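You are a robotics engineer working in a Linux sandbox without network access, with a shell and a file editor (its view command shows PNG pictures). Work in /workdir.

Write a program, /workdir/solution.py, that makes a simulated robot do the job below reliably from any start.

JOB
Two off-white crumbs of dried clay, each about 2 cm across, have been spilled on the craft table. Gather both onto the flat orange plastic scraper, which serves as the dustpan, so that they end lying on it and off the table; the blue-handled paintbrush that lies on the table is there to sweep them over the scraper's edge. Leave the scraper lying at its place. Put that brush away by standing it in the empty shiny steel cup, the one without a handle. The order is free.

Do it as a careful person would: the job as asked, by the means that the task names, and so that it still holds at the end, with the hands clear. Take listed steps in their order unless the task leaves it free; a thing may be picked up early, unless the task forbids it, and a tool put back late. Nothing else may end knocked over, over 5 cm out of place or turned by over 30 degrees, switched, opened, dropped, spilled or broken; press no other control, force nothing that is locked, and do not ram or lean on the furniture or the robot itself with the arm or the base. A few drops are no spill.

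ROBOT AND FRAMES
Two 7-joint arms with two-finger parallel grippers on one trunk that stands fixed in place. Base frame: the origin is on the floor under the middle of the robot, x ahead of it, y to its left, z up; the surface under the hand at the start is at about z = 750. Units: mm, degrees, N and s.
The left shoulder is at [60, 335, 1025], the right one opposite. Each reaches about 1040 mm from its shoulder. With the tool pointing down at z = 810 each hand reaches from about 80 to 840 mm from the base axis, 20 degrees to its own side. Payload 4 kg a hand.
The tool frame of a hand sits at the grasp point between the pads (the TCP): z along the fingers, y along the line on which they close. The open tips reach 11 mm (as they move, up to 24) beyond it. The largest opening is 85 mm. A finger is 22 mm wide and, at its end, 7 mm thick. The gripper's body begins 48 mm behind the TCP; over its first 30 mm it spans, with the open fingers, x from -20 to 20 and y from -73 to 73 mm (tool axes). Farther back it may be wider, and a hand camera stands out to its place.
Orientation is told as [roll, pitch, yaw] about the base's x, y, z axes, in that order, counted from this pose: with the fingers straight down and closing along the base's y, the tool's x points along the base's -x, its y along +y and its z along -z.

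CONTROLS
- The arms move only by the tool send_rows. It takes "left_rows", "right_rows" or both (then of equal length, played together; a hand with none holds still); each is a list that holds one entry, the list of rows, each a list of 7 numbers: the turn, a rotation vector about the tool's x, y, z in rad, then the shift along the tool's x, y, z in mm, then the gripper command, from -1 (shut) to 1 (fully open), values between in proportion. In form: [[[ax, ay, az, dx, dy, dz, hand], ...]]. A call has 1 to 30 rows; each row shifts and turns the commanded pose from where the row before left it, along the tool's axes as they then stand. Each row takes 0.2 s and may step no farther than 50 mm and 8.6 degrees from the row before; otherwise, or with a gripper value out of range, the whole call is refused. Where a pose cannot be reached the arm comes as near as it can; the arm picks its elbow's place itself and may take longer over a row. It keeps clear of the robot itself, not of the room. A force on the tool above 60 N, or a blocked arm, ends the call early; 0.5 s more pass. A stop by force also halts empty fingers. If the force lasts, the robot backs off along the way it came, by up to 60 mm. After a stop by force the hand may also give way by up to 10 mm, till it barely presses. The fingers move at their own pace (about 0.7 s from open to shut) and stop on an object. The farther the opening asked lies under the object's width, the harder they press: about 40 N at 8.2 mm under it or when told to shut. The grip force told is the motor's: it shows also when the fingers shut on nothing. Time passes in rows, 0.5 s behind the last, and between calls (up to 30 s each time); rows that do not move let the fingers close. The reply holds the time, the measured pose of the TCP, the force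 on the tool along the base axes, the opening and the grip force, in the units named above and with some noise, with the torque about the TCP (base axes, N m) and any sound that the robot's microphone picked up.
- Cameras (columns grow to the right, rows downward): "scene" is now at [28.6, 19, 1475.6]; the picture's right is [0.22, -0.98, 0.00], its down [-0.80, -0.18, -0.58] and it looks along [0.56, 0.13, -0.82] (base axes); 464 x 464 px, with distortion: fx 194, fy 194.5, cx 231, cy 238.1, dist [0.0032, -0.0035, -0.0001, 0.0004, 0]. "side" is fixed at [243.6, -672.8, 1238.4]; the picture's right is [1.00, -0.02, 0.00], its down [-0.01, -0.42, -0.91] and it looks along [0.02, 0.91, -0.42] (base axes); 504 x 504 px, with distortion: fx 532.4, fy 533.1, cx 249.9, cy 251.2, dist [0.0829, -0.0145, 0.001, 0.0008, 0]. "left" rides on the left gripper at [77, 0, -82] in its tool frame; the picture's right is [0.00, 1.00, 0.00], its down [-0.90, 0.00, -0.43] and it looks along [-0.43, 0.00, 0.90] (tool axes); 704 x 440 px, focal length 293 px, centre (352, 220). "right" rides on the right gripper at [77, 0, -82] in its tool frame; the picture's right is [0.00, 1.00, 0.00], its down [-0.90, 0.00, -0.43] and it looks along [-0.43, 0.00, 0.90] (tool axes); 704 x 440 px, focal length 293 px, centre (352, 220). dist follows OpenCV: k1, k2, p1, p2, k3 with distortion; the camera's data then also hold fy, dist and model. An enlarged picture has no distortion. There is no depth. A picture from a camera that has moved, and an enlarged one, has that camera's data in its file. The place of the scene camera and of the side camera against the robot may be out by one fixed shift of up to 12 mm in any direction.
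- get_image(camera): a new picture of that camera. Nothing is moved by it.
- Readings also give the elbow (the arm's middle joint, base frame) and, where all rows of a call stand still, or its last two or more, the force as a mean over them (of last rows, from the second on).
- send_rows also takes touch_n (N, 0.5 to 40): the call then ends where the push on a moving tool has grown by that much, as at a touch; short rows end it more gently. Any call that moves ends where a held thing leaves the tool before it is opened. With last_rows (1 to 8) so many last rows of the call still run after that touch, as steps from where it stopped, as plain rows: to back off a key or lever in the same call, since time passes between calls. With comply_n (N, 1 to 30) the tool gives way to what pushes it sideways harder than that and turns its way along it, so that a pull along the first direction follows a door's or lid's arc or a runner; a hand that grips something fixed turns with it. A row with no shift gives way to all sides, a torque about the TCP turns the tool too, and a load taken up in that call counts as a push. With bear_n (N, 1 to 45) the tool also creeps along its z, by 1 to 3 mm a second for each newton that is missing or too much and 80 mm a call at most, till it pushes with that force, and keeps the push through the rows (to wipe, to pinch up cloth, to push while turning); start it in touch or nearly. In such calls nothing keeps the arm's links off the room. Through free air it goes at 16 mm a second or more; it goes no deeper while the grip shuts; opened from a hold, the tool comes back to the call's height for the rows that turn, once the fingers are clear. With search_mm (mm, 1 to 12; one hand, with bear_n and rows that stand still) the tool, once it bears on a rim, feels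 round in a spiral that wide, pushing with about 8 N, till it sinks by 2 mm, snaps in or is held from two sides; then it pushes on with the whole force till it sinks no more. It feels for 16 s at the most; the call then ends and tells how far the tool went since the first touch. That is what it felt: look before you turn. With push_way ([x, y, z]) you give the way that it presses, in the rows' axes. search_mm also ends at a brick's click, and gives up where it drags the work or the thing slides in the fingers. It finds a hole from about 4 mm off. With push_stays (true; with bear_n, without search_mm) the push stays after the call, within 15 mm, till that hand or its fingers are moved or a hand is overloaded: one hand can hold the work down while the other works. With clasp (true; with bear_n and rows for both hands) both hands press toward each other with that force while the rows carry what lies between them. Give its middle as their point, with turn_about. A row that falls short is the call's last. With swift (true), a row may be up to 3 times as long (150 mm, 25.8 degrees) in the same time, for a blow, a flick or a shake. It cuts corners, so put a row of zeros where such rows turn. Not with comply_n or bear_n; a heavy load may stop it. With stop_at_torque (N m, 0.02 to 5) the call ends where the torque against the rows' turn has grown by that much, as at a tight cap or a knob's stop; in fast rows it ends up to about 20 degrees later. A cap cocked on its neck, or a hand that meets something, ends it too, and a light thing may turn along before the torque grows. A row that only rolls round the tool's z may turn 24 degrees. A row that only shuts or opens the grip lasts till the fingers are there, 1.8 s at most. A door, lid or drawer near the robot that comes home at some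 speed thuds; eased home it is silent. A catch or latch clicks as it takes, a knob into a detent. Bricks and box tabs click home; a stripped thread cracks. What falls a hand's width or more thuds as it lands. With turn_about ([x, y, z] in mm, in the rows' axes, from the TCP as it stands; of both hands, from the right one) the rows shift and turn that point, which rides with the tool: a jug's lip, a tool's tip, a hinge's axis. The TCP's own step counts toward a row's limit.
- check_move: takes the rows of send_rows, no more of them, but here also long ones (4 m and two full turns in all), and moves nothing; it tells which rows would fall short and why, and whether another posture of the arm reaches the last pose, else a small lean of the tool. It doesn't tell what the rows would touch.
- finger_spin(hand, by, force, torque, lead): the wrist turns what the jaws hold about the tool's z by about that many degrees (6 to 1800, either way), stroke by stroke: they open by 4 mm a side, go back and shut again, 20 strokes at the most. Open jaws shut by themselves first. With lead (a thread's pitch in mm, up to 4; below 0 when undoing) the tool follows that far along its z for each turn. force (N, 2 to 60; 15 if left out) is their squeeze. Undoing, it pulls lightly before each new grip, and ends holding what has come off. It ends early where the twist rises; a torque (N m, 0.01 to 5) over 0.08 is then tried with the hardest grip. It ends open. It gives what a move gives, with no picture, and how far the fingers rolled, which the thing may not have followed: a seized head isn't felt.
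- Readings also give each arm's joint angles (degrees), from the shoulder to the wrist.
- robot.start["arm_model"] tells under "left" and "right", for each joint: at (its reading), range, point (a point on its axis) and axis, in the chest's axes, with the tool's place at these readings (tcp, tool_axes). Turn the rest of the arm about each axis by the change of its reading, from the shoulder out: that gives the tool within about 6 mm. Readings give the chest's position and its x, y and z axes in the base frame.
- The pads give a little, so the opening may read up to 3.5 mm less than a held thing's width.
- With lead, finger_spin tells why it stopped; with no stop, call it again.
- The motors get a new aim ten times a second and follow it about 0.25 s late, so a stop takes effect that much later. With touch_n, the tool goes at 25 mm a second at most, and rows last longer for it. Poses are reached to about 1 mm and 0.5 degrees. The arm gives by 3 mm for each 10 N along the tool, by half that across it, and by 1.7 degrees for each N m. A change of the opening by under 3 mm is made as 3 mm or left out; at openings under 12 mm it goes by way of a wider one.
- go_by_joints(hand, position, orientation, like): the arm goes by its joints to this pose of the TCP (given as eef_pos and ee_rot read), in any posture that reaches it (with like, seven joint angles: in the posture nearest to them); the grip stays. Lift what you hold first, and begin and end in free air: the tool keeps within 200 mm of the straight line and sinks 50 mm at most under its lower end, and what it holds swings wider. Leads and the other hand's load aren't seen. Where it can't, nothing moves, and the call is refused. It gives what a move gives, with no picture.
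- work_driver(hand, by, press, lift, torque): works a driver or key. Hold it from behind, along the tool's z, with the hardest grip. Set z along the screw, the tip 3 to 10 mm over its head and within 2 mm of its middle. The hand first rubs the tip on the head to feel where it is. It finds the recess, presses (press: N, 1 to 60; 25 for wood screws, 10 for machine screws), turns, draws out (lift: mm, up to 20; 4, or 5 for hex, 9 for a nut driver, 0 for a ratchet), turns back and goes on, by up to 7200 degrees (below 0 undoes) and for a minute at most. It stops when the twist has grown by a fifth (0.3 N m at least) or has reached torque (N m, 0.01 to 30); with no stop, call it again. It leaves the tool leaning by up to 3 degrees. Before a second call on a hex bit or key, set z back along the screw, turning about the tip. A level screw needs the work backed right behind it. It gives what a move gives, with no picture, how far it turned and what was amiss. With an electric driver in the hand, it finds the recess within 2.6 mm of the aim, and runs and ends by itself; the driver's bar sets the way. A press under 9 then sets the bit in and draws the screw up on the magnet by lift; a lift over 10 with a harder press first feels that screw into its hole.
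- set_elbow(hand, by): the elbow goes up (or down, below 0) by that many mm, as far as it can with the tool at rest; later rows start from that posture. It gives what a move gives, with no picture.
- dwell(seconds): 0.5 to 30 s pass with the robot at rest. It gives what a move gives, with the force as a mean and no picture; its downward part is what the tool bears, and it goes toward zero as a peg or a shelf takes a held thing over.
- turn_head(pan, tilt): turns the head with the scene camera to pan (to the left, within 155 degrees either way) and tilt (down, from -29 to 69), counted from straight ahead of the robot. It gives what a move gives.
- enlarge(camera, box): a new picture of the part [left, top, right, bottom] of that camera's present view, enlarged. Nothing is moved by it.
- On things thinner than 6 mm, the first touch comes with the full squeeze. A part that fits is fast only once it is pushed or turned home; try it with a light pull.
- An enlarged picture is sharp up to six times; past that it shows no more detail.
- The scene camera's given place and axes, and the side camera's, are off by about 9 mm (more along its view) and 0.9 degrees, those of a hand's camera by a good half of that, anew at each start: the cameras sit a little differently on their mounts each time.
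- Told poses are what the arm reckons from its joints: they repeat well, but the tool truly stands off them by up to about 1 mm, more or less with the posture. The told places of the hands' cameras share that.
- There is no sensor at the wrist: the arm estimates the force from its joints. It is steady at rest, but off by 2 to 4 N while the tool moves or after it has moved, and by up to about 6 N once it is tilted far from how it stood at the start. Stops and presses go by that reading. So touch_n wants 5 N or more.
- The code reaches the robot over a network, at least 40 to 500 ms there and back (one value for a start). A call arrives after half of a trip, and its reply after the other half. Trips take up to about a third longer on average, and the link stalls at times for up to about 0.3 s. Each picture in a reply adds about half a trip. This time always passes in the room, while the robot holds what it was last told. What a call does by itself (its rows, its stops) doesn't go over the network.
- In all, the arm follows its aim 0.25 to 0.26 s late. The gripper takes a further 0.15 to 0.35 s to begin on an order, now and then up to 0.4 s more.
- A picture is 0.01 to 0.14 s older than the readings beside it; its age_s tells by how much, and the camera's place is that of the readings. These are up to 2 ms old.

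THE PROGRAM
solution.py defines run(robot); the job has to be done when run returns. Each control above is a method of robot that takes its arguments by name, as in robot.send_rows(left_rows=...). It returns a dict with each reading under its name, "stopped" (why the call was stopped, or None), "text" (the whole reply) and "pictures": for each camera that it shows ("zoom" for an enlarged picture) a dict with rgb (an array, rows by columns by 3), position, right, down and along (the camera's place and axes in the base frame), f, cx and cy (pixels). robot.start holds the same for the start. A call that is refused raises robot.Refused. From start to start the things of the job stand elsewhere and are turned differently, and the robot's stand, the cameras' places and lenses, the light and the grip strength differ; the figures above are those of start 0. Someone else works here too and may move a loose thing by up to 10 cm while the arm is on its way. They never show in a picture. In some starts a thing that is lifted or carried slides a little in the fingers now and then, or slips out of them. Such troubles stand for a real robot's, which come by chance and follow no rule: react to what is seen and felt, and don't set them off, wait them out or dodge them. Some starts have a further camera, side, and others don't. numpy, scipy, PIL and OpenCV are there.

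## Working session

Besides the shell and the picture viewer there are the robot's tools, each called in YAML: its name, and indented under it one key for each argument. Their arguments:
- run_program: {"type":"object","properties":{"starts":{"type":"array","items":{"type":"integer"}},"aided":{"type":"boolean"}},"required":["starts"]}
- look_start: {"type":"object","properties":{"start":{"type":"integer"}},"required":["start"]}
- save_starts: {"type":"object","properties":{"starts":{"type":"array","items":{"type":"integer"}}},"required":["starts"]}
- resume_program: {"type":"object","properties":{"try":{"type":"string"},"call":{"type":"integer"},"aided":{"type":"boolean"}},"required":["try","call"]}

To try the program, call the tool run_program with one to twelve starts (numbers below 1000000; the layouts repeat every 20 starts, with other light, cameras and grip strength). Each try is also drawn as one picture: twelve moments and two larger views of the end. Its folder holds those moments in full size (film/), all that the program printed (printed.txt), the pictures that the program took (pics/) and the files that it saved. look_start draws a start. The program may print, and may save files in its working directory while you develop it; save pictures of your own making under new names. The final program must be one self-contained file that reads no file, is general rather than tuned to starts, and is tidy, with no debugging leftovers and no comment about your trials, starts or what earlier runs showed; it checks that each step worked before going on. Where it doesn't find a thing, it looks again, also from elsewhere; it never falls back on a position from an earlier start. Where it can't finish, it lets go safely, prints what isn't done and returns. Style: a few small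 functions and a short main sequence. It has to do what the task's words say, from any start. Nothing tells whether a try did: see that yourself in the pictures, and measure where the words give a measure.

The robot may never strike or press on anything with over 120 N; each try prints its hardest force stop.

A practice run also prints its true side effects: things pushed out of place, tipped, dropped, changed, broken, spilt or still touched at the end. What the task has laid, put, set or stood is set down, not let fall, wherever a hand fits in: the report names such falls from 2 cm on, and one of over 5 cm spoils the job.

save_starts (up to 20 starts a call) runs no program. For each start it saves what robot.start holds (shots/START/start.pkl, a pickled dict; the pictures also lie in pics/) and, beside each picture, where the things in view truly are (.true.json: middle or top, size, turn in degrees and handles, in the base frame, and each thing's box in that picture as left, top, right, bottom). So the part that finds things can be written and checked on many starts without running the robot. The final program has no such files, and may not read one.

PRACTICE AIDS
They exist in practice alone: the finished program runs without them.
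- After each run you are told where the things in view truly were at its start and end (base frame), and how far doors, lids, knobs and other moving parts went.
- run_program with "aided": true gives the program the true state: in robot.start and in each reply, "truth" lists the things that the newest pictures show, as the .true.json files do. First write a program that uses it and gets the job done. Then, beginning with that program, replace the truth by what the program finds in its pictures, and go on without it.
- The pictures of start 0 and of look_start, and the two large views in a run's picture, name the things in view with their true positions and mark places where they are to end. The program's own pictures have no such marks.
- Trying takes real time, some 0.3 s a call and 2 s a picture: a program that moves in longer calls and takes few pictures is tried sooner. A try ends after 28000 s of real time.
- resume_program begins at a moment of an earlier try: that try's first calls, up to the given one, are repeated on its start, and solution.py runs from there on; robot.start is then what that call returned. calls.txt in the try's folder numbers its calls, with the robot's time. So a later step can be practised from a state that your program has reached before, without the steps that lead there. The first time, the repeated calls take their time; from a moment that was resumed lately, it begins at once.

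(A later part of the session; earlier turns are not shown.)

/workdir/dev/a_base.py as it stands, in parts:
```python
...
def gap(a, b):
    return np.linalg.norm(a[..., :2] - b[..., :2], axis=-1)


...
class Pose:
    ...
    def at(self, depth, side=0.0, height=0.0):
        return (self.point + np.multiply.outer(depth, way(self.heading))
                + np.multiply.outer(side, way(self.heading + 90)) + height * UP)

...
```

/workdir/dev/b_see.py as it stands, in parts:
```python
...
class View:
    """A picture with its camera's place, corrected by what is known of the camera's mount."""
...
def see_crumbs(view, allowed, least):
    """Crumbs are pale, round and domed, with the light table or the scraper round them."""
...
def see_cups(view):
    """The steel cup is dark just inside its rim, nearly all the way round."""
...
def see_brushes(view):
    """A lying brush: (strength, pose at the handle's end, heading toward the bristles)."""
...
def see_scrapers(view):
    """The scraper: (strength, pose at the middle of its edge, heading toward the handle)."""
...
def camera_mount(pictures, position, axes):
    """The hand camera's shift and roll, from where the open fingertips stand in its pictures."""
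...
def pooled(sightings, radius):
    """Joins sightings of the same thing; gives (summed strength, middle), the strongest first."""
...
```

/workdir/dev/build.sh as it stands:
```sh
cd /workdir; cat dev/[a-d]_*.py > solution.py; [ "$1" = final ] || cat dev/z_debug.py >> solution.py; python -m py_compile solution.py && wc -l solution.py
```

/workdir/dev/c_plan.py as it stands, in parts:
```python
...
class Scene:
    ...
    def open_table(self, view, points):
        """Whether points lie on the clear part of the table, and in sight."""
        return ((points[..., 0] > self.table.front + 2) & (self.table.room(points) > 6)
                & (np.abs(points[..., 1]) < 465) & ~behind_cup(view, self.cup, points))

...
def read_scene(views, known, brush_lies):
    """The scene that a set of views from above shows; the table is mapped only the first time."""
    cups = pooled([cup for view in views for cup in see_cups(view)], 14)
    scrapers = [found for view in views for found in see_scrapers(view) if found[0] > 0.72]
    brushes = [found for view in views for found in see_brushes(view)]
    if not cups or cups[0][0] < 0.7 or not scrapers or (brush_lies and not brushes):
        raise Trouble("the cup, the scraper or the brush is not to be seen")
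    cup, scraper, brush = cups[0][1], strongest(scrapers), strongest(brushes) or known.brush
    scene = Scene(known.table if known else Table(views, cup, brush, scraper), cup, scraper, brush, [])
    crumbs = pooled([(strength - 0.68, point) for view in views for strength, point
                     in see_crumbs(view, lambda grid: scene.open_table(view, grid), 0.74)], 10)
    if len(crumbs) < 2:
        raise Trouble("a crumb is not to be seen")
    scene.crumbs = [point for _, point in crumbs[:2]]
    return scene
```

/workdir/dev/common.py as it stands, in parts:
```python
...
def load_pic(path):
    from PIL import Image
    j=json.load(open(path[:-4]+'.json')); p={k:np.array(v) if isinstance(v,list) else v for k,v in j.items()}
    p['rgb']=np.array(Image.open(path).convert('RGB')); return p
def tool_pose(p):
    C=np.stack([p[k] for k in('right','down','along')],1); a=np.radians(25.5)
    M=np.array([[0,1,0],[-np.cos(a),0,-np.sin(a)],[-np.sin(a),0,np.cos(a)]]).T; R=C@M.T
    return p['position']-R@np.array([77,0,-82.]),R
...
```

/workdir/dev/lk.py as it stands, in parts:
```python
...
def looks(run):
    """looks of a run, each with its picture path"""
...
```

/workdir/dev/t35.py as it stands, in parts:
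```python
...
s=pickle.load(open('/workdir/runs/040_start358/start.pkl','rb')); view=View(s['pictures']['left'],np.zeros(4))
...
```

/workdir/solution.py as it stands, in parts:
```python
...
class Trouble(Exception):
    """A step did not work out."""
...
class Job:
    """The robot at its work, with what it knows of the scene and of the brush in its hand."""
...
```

```bash
cd /workdir && sed -n 94,108p runs/064_start603571/calls.txt | tr '\n' ';'; sed -n 8,14p runs/064_start603571/log.txt | cut -c1-220; cat dev/lk.py; python - <<'E'
import pickle,numpy as np
np.set_printoptions(precision=0,suppress=True,linewidth=200)
L=pickle.load(open('runs/064_start603571/looks.pkl','rb'))
for i,l in enumerate(L):
    if np.linalg.norm(l['elbow'])>70 or 'sweep_over_edge' in l['ctx']: print(i,l['n'],l['hand'][0],l['ctx'][-1:] ,l['pose'][0],l['elbow'],l['joints'])
E
```

```text
94 162.6 s get_image;95 163.3 s check_move;96 166.3 s send_rows;97 166.7 s get_image;98 168.0 s send_rows;99 168.3 s check_move;100 173.7 s send_rows;101 174.9 s send_rows;102 176.6 s send_rows;103 180.5 s go_by_joints;104 183.1 s send_rows;105 186.3 s go_by_joints;106 187.5 s send_rows;107 194.3 s go_by_joints;108 194.7 s get_image;162 #94 sweep r 410,-169>435,-219 s1 r0  (-17,1) (18,-115) m15,175
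180 #103 sweep_over_edge c291 r 438,-219>472,-217 s1 r-18 !! the left arm was stopped: it fell short
212 #118 survey True (-19,2) (17,-114) m15,175
252 #137 sweep_over_edge c266 r 438,-219>474,-218 s1 r-18  (-16,2) (13,-113) miss1
286 #155 shift_scraper c25 l [-6.2 69.7]  (-16,-64) (11,-179) miss1
306 #164 lay_down r  
323 #178 pick_up r G63/0   m15,175
exec(open('/workdir/dev/common.py').read())
def looks(run):
    """looks of a run, each with its picture path"""
    L=pickle.load(open(f'/workdir/runs/{run}/looks.pkl','rb'))
    js=[(f,json.load(open(f))) for f in sorted(glob.glob(f'/workdir/runs/{run}/pics/*.json'), key=lambda f:int(os.path.basename(f).split('_')[0])) if 'true' not in f]
    js=[(f,j) for f,j in js if f.endswith('_left.json') or f.endswith('_right.json')]
    k=0
    for l in L:
        l['path']=None
        for i in range(k,len(js)):
            f,j=js[i]
            if f.endswith(l['hand']+'.json') and np.abs(np.array(j['position'])-l['at']).max()<0.11:
                l['path']=f[:-5]+'.png'; k=i+1; break
    return L
def view_of(l,L=None):
    m=l['mount']
    if m is None: m=next((x['mount'] for x in L if x['hand']==l['hand'] and x['mount'] is not None),np.zeros(4))
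    return View(load_pic(l['path']),m)
if __name__=='__main__' and len(sys.argv)>1 and sys.argv[0].endswith('lk.py'):
    for l in looks(sys.argv[1])[int(sys.argv[2]):int(sys.argv[3])]:
        print(l['n'],l['path'] and os.path.basename(l['path']),'/'.join(l['ctx']),l['pose'][0],'J',l['joints'].round(),'E',l['elbow'].round())
9 31 r ['find_cup'] [488. -50. 941.] [-35.  64.   9.] [  6.  31. -29.  91.   2.  53.  59.]
10 34 r ['sweep'] [ 474. -101.  809.] [-64.  92.  22.] [  9.  42. -35. 105.  43.  41. 109.]
11 39 r ['sweep'] [ 470. -196.  809.] [-44. 103.  21.] [ -5.  38. -36. 114.  45.  36. 117.]
12 42 r ['sweep_over_edge'] [ 400. -251.  808.] [ 25. -60.   5.] [ 46.  28.  27. 139.  33.   3.  34.]
13 46 r ['sweep_over_edge'] [ 400. -251.  808.] [ 25. -60.   5.] [ 46.  28.  27. 139.  33.   3.  34.]
14 57 r ['sweep_over_edge'] [ 398. -248.  807.] [ 27. -60.   6.] [ 48.  28.  27. 138.  33.   4.  30.]
22 97 r ['sweep_over_edge'] [ 406. -257.  807.] [ 22. -59.   5.] [ 43.  28.  26. 139.  47.   0.  26.]
29 122 r ['sweep_over_edge'] [ 404. -255.  806.] [ 22. -58.   5.] [ 43.  28.  26. 139.  41.   1.  29.]
30 126 r ['sweep_over_edge'] [ 404. -255.  806.] [ 22. -58.   5.] [ 43.  28.  26. 139.  41.   1.  29.]
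31 137 r ['sweep_over_edge'] [ 405. -254.  807.] [ 22. -55.   4.] [ 43.  28.  25. 138.  42.   3.  26.]
32 140 r ['shift_scraper'] [ 454. -267.  879.] [ -2. 105.  19.] [-31.  31. -40. 111.   6.  43.  81.]
33 143 r ['find_cup'] [489. -52. 940.] [-47.  82.  16.] [  1.  34. -37.  91.   8.  54.  53.]
43 212 l ['find_cup'] [489. -51. 940.] [ 2.  3. -5.] [  48.   50.    4.   51.    8.   90. -137.]
44 215 l ['sweep_over_edge'] [ 388. -130.  807.] [-86. -35.  17.] [ 50.  53. -28.  79.  48.  64. -12.]
45 219 l ['sweep_over_edge'] [ 388. -130.  807.] [-86. -35.  17.] [ 50.  53. -28.  79.  48.  64. -12.]
46 230 l ['sweep_over_edge'] [ 383. -131.  807.] [-87. -34.  17.] [ 50.  53. -28.  80.  48.  64. -13.]
47 241 l ['pick_up'] [ 380. -145.  886.] [-102.  -55.   29.] [ 36.  50. -42.  71.  33.  70.  12.]
48 244 l ['pick_up'] [ 379. -144.  830.] [-105.  -59.   33.] [ 36.  54. -40.  75.  36.  64.  10.]
49 251 l ['pick_up'] [ 378. -145.  797.] [-105.  -62.   33.] [ 37.  56. -39.  77.  37.  60.   8.]
50 254 l ['find_cup'] [487.  50. 940.] [ -84. -127.   45.] [ -8.  40. -57.  90.  26.  57.  39.]
57 280 l ['sweep'] [457. -83. 808.] [-131.  -95.   62.] [ 24.  59. -52.  81.  56.  65.  85.]
58 285 l ['sweep'] [ 462. -132.  810.] [-123.  -81.   58.] [ 30.  62. -51.  70.  55.  69.  86.]
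59 288 l ['find_cup'] [563.  80. 940.] [ -68. -120.   62.] [ -1.  58. -61.  56.  33.  90. 105.]
60 291 l ['sweep_over_edge'] [ 391. -124.  808.] [-85. -35.  15.] [ 49.  52. -28.  82.  48.  61.  -9.]
61 295 l ['sweep_over_edge'] [ 391. -124.  808.] [-85. -35.  15.] [ 49.  52. -28.  82.  48.  61.  -9.]
62 306 l ['sweep_over_edge'] [ 390. -125.  807.] [-81. -33.  13.] [ 50.  52. -27.  82.  47.  61.  -9.]
63 317 l ['pick_up'] [ 368. -140.  885.] [-114.  -59.   38.] [ 34.  51. -46.  73.  36.  71.  39.]
64 320 l ['pick_up'] [ 366. -138.  829.] [-116.  -63.   39.] [ 35.  54. -44.  77.  38.  64.  37.]
65 327 l ['pick_up'] [ 366. -138.  801.] [-117.  -66.   40.] [ 35.  56. -43.  79.  41.  60.  35.]
66 330 l ['find_cup'] [519.  75. 941.] [ -76. -136.   56.] [ -8.  48. -58.  77.  26.  72.  74.]
67 333 l ['sweep_over_edge'] [ 399. -127.  807.] [-81. -35.  15.] [ 49.  53. -27.  80.  47.  62.  -9.]
68 337 l ['sweep_over_edge'] [ 399. -127.  807.] [-81. -35.  15.] [ 49.  53. -27.  80.  47.  62.  -9.]
69 348 l ['sweep_over_edge'] [ 400. -125.  807.] [-79. -34.  14.] [ 50.  52. -26.  80.  47.  61.  -8.]
70 359 l ['pick_up'] [ 381. -144.  885.] [-96. -52.  26.] [ 37.  50. -39.  71.  31.  69.  14.]
71 362 l ['pick_up'] [ 379. -144.  829.] [-96. -55.  27.] [ 38.  53. -37.  75.  33.  62.  12.]
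72 369 l ['pick_up'] [ 380. -144.  801.] [-99. -59.  28.] [ 38.  55. -37.  76.  35.  59.  10.]
73 372 l ['find_cup'] [486.  50. 940.] [ -75. -120.   38.] [ -7.  39. -53.  91.  22.  56.  42.]
74 375 l ['sweep'] [ 442. -134.  810.] [-68. -47.  17.] [ 39.  61. -31.  57.  30.  75.   2.]
75 380 l ['sweep'] [ 461. -127.  811.] [-64. -47.  16.] [ 38.  62. -30.  55.  29.  76.   4.]
77 388 l ['sweep'] [ 409. -226.  804.] [-71. -54.  14.] [ 35.  51. -25.  91.   8.  15. -76.]
78 391 l ['sweep'] [ 404. -220.  805.] [-92. -77.  28.] [ 28.  55. -35.  87.  12.  23. -64.]
80 401 l ['sweep'] [ 398. -164.  805.] [-95. -92.  33.] [ 21.  52. -37.  97.  12.  19. -60.]
84 425 l ['find_cup'] [470. -12. 941.] [13. 13. -2.] [  53.   38.    9.   73.    9.   73. -108.]
85 428 l ['sweep_over_edge'] [ 382. -139.  800.] [-37.  -8.  -1.] [ 68.  54. -10.  81.  51.  63. -27.]
86 431 l ['shift_scraper'] [ 431. -132.  880.] [-71. -52.  13.] [ 32.  41. -30.  87.  25.  43. -10.]
87 434 l ['find_cup'] [471.  12. 941.] [-60. -75.  15.] [  8.  31. -39.  95.  19.  47.   8.]
91 459 l ['find_cup'] [500. -64. 940.] [-15. -12.  -2.] [ 44.  36.  -6.  78.  18.  58. -57.]
92 462 l ['sweep_over_edge'] [ 386. -102.  806.] [-56. -24.   4.] [ 54.  50. -18.  84.  39.  59. -13.]
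93 466 l ['sweep_over_edge'] [ 386. -102.  806.] [-56. -24.   4.] [ 54.  50. -18.  84.  39.  59. -13.]
94 477 l ['sweep_over_edge'] [ 382. -104.  807.] [-55. -23.   4.] [ 54.  50. -18.  82.  38.  60. -13.]
95 488 l ['pick_up'] [ 350. -114.  885.] [-87. -48.  18.] [ 38.  43. -34.  82.  26.  63.  14.]
96 491 l ['pick_up'] [ 350. -114.  830.] [-87. -49.  19.] [ 39.  47. -32.  85.  28.  56.  12.]
97 498 l ['pick_up'] [ 349. -115.  801.] [-87. -49.  18.] [ 40.  50. -30.  86.  29.  52.  11.]
98 501 l ['find_cup'] [487.  49. 941.] [-60. -97.  24.] [ -2.  36. -44.  90.  14.  54.  48.]
99 504 l ['sweep_over_edge'] [389. -86. 801.] [-20.  -3.  -2.] [ 69.  47.  -4.  99.  58.  47. -29.]
100 508 l ['sweep_over_edge'] [389. -86. 801.] [-20.  -3.  -2.] [ 69.  47.  -4.  99.  58.  47. -29.]
101 519 l ['sweep_over_edge'] [387. -85. 801.] [-20.  -4.  -2.] [ 69.  47.  -4.  99.  58.  48. -28.]
102 522 l ['shift_scraper'] [448. -64. 879.] [-87. -90.  30.] [ 14.  43. -42.  90.  24.  46.  29.]
103 525 l ['find_cup'] [486.  50. 940.] [ -70. -110.   32.] [ -5.  37. -49.  91.  19.  55.  44.]
104 537 r ['shift_scraper'] [ 472. -282.  878.] [-7. 83. 11.] [-27.  24. -36. 120.  19.  27.   8.]
105 540 r ['look_for'] [ 459. -284.  858.] [-6. 82. 10.] [-25.  26. -34. 123.  21.  22.   7.]
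110 571 l ['stand_brush'] [557.   6. 979.] [62. 38.  8.] [  74.   57.   27.   70.   47.   79. -120.]
```

```bash
cd /workdir && nproc && cat > dev/t44.py <<'E'
exec(open('/workdir/dev/common.py').read())
from multiprocessing import Pool
cv2.setNumThreads(1)
def truth(layout):
    T={}
    for f in glob.glob(f'/workdir/shots/{layout}/pics/*.true.json'):
        j=json.load(open(f)); j=j if isinstance(j,list) else next(v for v in j.values() if isinstance(v,list))
        for t in j: T[t['name']+(str(int(t['size'][0])) if t['name']=='clay crumb' else '')]=t
    return T
def one(d):
    st=int(d.split('start')[1]); T=truth(st%20)
    fs=[f for f in sorted(glob.glob(d+'/pics/*.png'),key=lambda f:int(os.path.basename(f).split('_')[0])) if not f.split('/')[-1].startswith('000')][:6]
    if len(fs)<6: return None
    views=[]
    for g in (fs[:3],fs[3:]):
        if len({f.split('_')[-1] for f in g})>1: return None
        ps=[load_pic(f) for f in g]; pos,ax=tool_pose(ps[-1])
        if abs(pos[2]-1025)>10: return None
        m=camera_mount(ps,pos,ax); views+=[View(p,m) for p in ps]
    cups = pooled([cup for view in views for cup in see_cups(view)], 14)
    scrapers = [found for view in views for found in see_scrapers(view)]
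    brushes = [found for view in views for found in see_brushes(view)]
    r=dict(st=st,cup1=cups[0][0],cup2=cups[1][0] if len(cups)>1 else 0,scr=max([s for s,_ in scrapers],default=0),nscr=sum(s>.72 for s,_ in scrapers),nbr=len(brushes))
    try: sc=read_scene(views,None,True)
    except Trouble as e: r['err']=str(e); return r
    c=lambda k:np.array(T[k]['centre'])
    per=[[(s-.68,p) for s,p in see_crumbs(v,lambda g:sc.open_table(v,g),.74)] for v in views]
    cr=pooled(sum(per,[]),10); tc=[c('clay crumb20'),c('clay crumb17')]
    r['cr2']=cr[1][0]; r['cr3']=cr[2][0] if len(cr)>2 else 0
    r['cr3d']=min(gap(cr[2][1],t) for t in tc) if len(cr)>2 else 999
    r['crerr']=max(min(gap(p,t) for p in sc.crumbs) for t in tc)
    sp=0
    for t in tc:
        P=np.array([p for v in per for s,p in v if gap(p,t)<22])
        if len(P): sp=max(sp,gap(P[:,None],P).max())
    r['spread']=sp; r['cuperr']=gap(sc.cup,c('steel tool cup')); r['brerr']=gap(sc.brush.at(87.5),c('blue paintbrush')); r['scerr']=gap(sc.scraper.at(48.5),c('orange plastic scraper')); r['front']=sc.table.front
    return r
if __name__=='__main__':
    ds={}
    for d in sorted(glob.glob('/workdir/runs/0*_start*')):
        if int(d.split('/')[-1][:3])>=26 and os.path.exists(d+'/pics/000_left.png') and len(os.listdir(d+'/pics'))>22: ds.setdefault(d.split('start')[1],d)
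    with Pool(os.cpu_count()) as p: R=[r for r in p.map(one,list(ds.values()),1) if r]
    pickle.dump(R,open('/workdir/dev/surveys.pkl','wb'))
    print(len(R),[(r['st'],r['err']) for r in R if 'err' in r]); R=[r for r in R if 'err' not in r]
    for k,hi in (('cup1',0),('cup2',1),('scr',0),('nscr',0),('nbr',0),('cr2',0),('cr3',1),('crerr',1),('spread',1),('cuperr',1),('brerr',1),('scerr',1)):
        S=sorted(R,key=lambda r:r[k],reverse=bool(hi)); print(k,'median %.2f'%S[len(S)//2][k],' worst:',*['%d:%.2f'%(r['st'],r[k]) for r in S[:6]])
    print('third vs second',*['%d:%.2f/%.2f d%.0f'%(r['st'],r['cr3'],r['cr2'],r['cr3d']) for r in sorted(R,key=lambda r:-r['cr3']/r['cr2'])[:6]])
    print('second cup vs first',*['%d:%.2f/%.2f'%(r['st'],r['cup2'],r['cup1']) for r in sorted(R,key=lambda r:-r['cup2']/r['cup1'])[:6]])
E
OMP_NUM_THREADS=1 timeout 570 python dev/t44.py
```

```text
2
100 []
cup1 median 1.68  worst: 40012:0.77 86412:0.79 412:0.86 272:0.88 466:1.21 100012:1.21
cup2 median 0.49  worst: 123451:0.64 476:0.64 496:0.64 460:0.61 11148:0.60 603571:0.59
scr median 1.00  worst: 358:1.00 405:1.00 407:1.00 409:1.00 412:1.00 413:1.00
nscr median 4.00  worst: 441:2.00 450:2.00 70321:2.00 44906:2.00 74321:2.00 412:3.00
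nbr median 4.00  worst: 457:1.00 477:1.00 497:1.00 123451:1.00 88843:1.00 5514:1.00
cr2 median 0.77  worst: 50508:0.30 468:0.31 448:0.32 11148:0.38 123451:0.43 100099:0.43
cr3 median 0.00  worst: 358:0.00 405:0.00 407:0.00 409:0.00 412:0.00 413:0.00
crerr median 2.34  worst: 5514:6.66 464:4.89 413:4.82 86412:4.60 100085:4.57 44906:4.56
spread median 3.23  worst: 478:9.45 475:8.97 464:8.29 29411:7.87 100085:7.73 15818:7.39
cuperr median 1.89  worst: 100085:5.03 5514:4.29 123451:4.13 412:4.13 471:3.89 86412:3.86
brerr median 2.85  worst: 62614:11.64 5517:11.50 5514:9.38 451:9.27 305885:7.69 603571:7.25
scerr median 2.45  worst: 15818:7.62 455:6.80 29411:5.63 5514:5.61 123451:5.38 100016:5.35
third vs second 358:0.00/0.71 d999 405:0.00/0.65 d999 407:0.00/1.10 d999 409:0.00/0.98 d999 412:0.00/1.01 d999 413:0.00/0.65 d999
second cup vs first 476:0.64/1.43 100080:0.57/1.37 460:0.61/1.46 465:0.55/1.35 640005:0.52/1.32 100085:0.57/1.45
```

```bash
cd /workdir && python - <<'E'
f='dev/c_plan.py'; s=open(f).read()
old="""    crumbs = pooled([(strength - 0.68, point) for view in views for strength, point
                     in see_crumbs(view, lambda grid: scene.open_table(view, grid), 0.74)], 10)
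    if len(crumbs) < 2:
        raise Trouble("a crumb is not to be seen")
    scene.crumbs = [point for _, point in crumbs[:2]]
    return scene
"""
new="""    crumbs = pooled([(strength - 0.68, point) for view in views for strength, point
                     in see_crumbs(view, lambda grid: scene.open_table(view, grid), 0.74)], 10)
    others = [point for _, point in crumbs if gap(point, crumbs[0][1]) > 14]
    if not others:
        raise Trouble("a crumb is not to be seen")
    scene.crumbs = [crumbs[0][1], others[0]]
    return scene
"""
if old in s: open(f,'w').write(s.replace(old,new)); print('edited')
else: print('already' if new in s else 'NOT FOUND')
E
sh dev/build.sh && cat >> solution.py <<'E'
_init = Job.__init__
def _init2(self, robot):
    _init(self, robot); next(self.outlooks)
Job.__init__ = _init2
E
python -m py_compile solution.py
```

```text
edited
1660 solution.py
```

run_program:
  starts: [100032,100057,100028,100026]

```text
start 100032: the program ran to its end; ended at 361 s after 249 calls; force stops 0; side effects: none; picture: runs/065_start100032/film.png
truly, at the start (base frame, mm): blue paintbrush middle [506.0, -321.0, 754.0], turned -97.0 degrees; clay crumb middle [528.0, 182.0, 757.0], turned -56.0 degrees; orange plastic scraper middle [324.0, -356.0, 751.0], turned -122.0 degrees; clay crumb middle [311.0, -26.0, 756.0], turned -2.0 degrees; steel tool cup middle [607.0, 214.0, 795.0], turned 94.0 degrees; clay berry pot middle [713.0, -278.0, 775.0], turned 170.0 degrees
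truly, at the end (base frame, mm): blue paintbrush middle [618.0, 245.0, 837.0], turned 75.0 degrees; clay crumb middle [343.0, -328.0, 759.0], turned -60.0 degrees; orange plastic scraper middle [323.0, -357.0, 751.0], turned -122.0 degrees; clay crumb middle [324.0, -356.0, 759.0], turned -41.0 degrees; steel tool cup middle [607.0, 215.0, 795.0], turned 94.0 degrees; pink needle tool middle [400.0, 599.0, 753.0], turned 90.0 degrees; clear clay press plate middle [618.0, 575.0, 767.0], turned 98.0 degrees; grey work tile middle [650.0, -650.0, 753.0], turned 85.0 degrees; patterned mug middle [620.0, 413.0, 797.0], turned 150.0 degrees; unpainted puppy figurine middle [688.0, -500.0, 776.0], turned 100.0 degrees
truly, parts that move: long-nose pliers handle turns from 0 (shut) to 14 (open) degrees: -0 at the start, -0 to -0 on the way, -0 at the end; spray button slides from 0 (shut) to 4 (open) mm: -0 at the start, -0 to -0 on the way, -0 at the end

start 100057: the program ran to its end; ended at 400 s after 221 calls; force stops 0; side effects: none; picture: runs/065_start100057/film.png
truly, at the start (base frame, mm): blue paintbrush middle [312.0, -79.0, 754.0], turned -99.0 degrees; clay crumb middle [411.0, -24.0, 757.0], turned -151.0 degrees; orange plastic scraper middle [501.0, -48.0, 751.0], turned -7.0 degrees; clay crumb middle [271.0, -209.0, 756.0], turned 19.0 degrees; steel tool cup middle [460.0, 317.0, 795.0], turned -25.0 degrees; clay berry pot middle [613.0, -228.0, 775.0], turned 170.0 degrees; crumpled tissue middle [632.0, 176.0, 760.0]; checked drying tray middle [610.0, -240.0, 754.0], turned 90.0 degrees; peach clay ball middle [612.0, 311.0, 765.0]; clay pebble pot middle [619.0, -284.0, 775.0], turned 130.0 degrees; small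 wire coil middle [614.0, 308.0, 755.0], turned 90.0 degrees; white clay disc middle [648.0, 233.0, 754.0]; patterned mug middle [520.0, 464.0, 797.0], turned 150.0 degrees; clay flower pot middle [625.0, -340.0, 775.0], turned 90.0 degrees; red clay punch middle [627.0, 366.0, 763.0], turned 90.0 degrees; black saucepan middle [755.0, -21.0, 817.0], turned -36.0 degrees
truly, at the end (base frame, mm): blue paintbrush middle [451.0, 348.0, 837.0], turned 105.0 degrees; clay crumb middle [494.0, -55.0, 759.0], turned -132.0 degrees; orange plastic scraper middle [499.0, -55.0, 751.0], turned -7.0 degrees; clay crumb middle [470.0, -49.0, 758.0], turned -74.0 degrees; steel tool cup middle [460.0, 317.0, 795.0], turned -25.0 degrees; pink needle tool middle [300.0, 649.0, 753.0], turned 90.0 degrees; clear clay press plate middle [518.0, 625.0, 767.0], turned 98.0 degrees; grey work tile middle [550.0, -600.0, 753.0], turned 85.0 degrees; patterned mug middle [520.0, 464.0, 797.0], turned 150.0 degrees; unpainted puppy figurine middle [588.0, -450.0, 776.0], turned 100.0 degrees; thick wire coil middle [642.0, 682.0, 755.0], turned 90.0 degrees; sealed white clay pack middle [631.0, 520.0, 757.0]; white paint tube middle [540.0, 898.0, 751.0], turned 85.0 degrees; sky blue paint tube middle [579.0, 898.0, 751.0], turned 85.0 degrees
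truly, parts that move: long-nose pliers handle turns from 0 (shut) to 14 (open) degrees: -0 at the start, -0 to -0 on the way, -0 at the end

start 100028: the program ran to its end; ended at 344 s after 242 calls; force stops 0; side effects: none; picture: runs/065_start100028/film.png
truly, at the start (base frame, mm): blue paintbrush middle [450.0, -129.0, 754.0], turned -103.0 degrees; clay crumb middle [298.0, -102.0, 757.0], turned -81.0 degrees; orange plastic scraper middle [310.0, 32.0, 751.0], turned 56.0 degrees; clay crumb middle [277.0, -56.0, 756.0], turned -54.0 degrees; steel tool cup middle [507.0, 177.0, 795.0], turned 26.0 degrees; clay berry pot middle [663.0, -228.0, 775.0], turned 170.0 degrees; clay pebble pot middle [669.0, -284.0, 775.0], turned 130.0 degrees; checked drying tray middle [660.0, -240.0, 754.0], turned 90.0 degrees; clay flower pot middle [675.0, -340.0, 775.0], turned 90.0 degrees
truly, at the end (base frame, mm): blue paintbrush middle [494.0, 194.0, 825.0], turned 122.0 degrees; clay crumb middle [300.0, 15.0, 759.0], turned -10.0 degrees; orange plastic scraper middle [316.0, 40.0, 751.0], turned 53.0 degrees; clay crumb middle [316.0, 40.0, 759.0], turned -65.0 degrees; steel tool cup middle [507.0, 177.0, 795.0], turned 26.0 degrees; pink needle tool middle [350.0, 649.0, 753.0], turned 90.0 degrees; clear clay press plate middle [568.0, 625.0, 767.0], turned 98.0 degrees; grey work tile middle [600.0, -600.0, 753.0], turned 85.0 degrees; patterned mug middle [570.0, 463.0, 797.0], turned 150.0 degrees; unpainted puppy figurine middle [638.0, -450.0, 776.0], turned 100.0 degrees; thick wire coil middle [692.0, 682.0, 755.0], turned 90.0 degrees
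truly, parts that move: long-nose pliers handle turns from 0 (shut) to 14 (open) degrees: -0 at the start, -0 to -0 on the way, -0 at the end

start 100026: the program ran to its end; ended at 363 s after 243 calls; force stops 0; side effects: none; picture: runs/065_start100026/film.png
truly, at the start (base frame, mm): blue paintbrush middle [366.0, 219.0, 754.0], turned 97.0 degrees; clay crumb middle [238.0, 39.0, 757.0], turned 176.0 degrees; orange plastic scraper middle [278.0, -201.0, 751.0], turned -18.0 degrees; clay crumb middle [268.0, 128.0, 756.0], turned 148.0 degrees; steel tool cup middle [475.0, 248.0, 795.0], turned 131.0 degrees; patterned mug middle [520.0, 414.0, 797.0], turned 150.0 degrees; clear clay press plate middle [518.0, 575.0, 767.0], turned 98.0 degrees; sealed white clay pack middle [631.0, 470.0, 757.0]; crumpled tissue middle [632.0, 126.0, 760.0]; yellow clay punch middle [622.0, 328.0, 763.0], turned 90.0 degrees; red clay punch middle [627.0, 316.0, 763.0], turned 90.0 degrees; black saucepan middle [755.0, -71.0, 817.0], turned -36.0 degrees; small clear box middle [625.0, 322.0, 759.0], turned 125.0 degrees; white tile middle [688.0, -28.0, 755.0], turned 93.0 degrees; long-nose pliers middle [658.0, 380.0, 755.0], turned 2.0 degrees; pink needle tool middle [300.0, 599.0, 753.0], turned 90.0 degrees
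truly, at the end (base frame, mm): blue paintbrush middle [482.0, 279.0, 837.0], turned 75.0 degrees; clay crumb middle [272.0, -200.0, 759.0], turned -49.0 degrees; orange plastic scraper middle [278.0, -201.0, 751.0], turned -18.0 degrees; clay crumb middle [250.0, -186.0, 758.0], turned 42.0 degrees; steel tool cup middle [475.0, 248.0, 795.0], turned 131.0 degrees; pink needle tool middle [300.0, 599.0, 753.0], turned 90.0 degrees; clear clay press plate middle [518.0, 575.0, 767.0], turned 98.0 degrees; grey work tile middle [550.0, -650.0, 753.0], turned 85.0 degrees; unpainted puppy figurine middle [588.0, -500.0, 776.0], turned 100.0 degrees; patterned mug middle [520.0, 414.0, 797.0], turned 150.0 degrees; white paint tube middle [540.0, 848.0, 751.0], turned 85.0 degrees; thick wire coil middle [642.0, 632.0, 755.0], turned 90.0 degrees; sky blue paint tube middle [579.0, 848.0, 751.0], turned 85.0 degrees; sealed white clay pack middle [631.0, 470.0, 757.0]; cobalt paint tube middle [617.0, 848.0, 751.0], turned 85.0 degrees
truly, parts that move: long-nose pliers handle turns from 0 (shut) to 14 (open) degrees: -0 at the start, -0 to -0 on the way, -0 at the end
```

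```bash
cd /workdir && grep -h '!!\|STOP\|SOUND\|REFUSED' runs/065_*/log.txt | cut -c1-150; cat runs/065_*/printed.txt; sh dev/build.sh final && cp solution.py dev/final_066.py && diff dev/final_055.py solution.py; awk 'length>110' solution.py | wc -l; grep -n "open(\|pickle\|_log" solution.py
```

```text
1569 solution.py
40a41
> MOUNT_PLAY = (18.0, 18.0, 33.0, 3.0)    # the most that such a camera may be off: right, down, along, roll
362c363,365
<     return mount if np.abs(mount).max() < 20 and abs(mount[3]) < 3 else np.zeros(4)
---
>     if (np.abs(mount) > MOUNT_PLAY).any():
>         raise Trouble("a hand's fingertips do not show clearly in its camera")
>     return mount
893c896,897
<     if len(crumbs) < 2:
---
>     others = [point for _, point in crumbs if gap(point, crumbs[0][1]) > 14]
>     if not others:
895c899
<     scene.crumbs = [point for _, point in crumbs[:2]]
---
>     scene.crumbs = [crumbs[0][1], others[0]]
0
```

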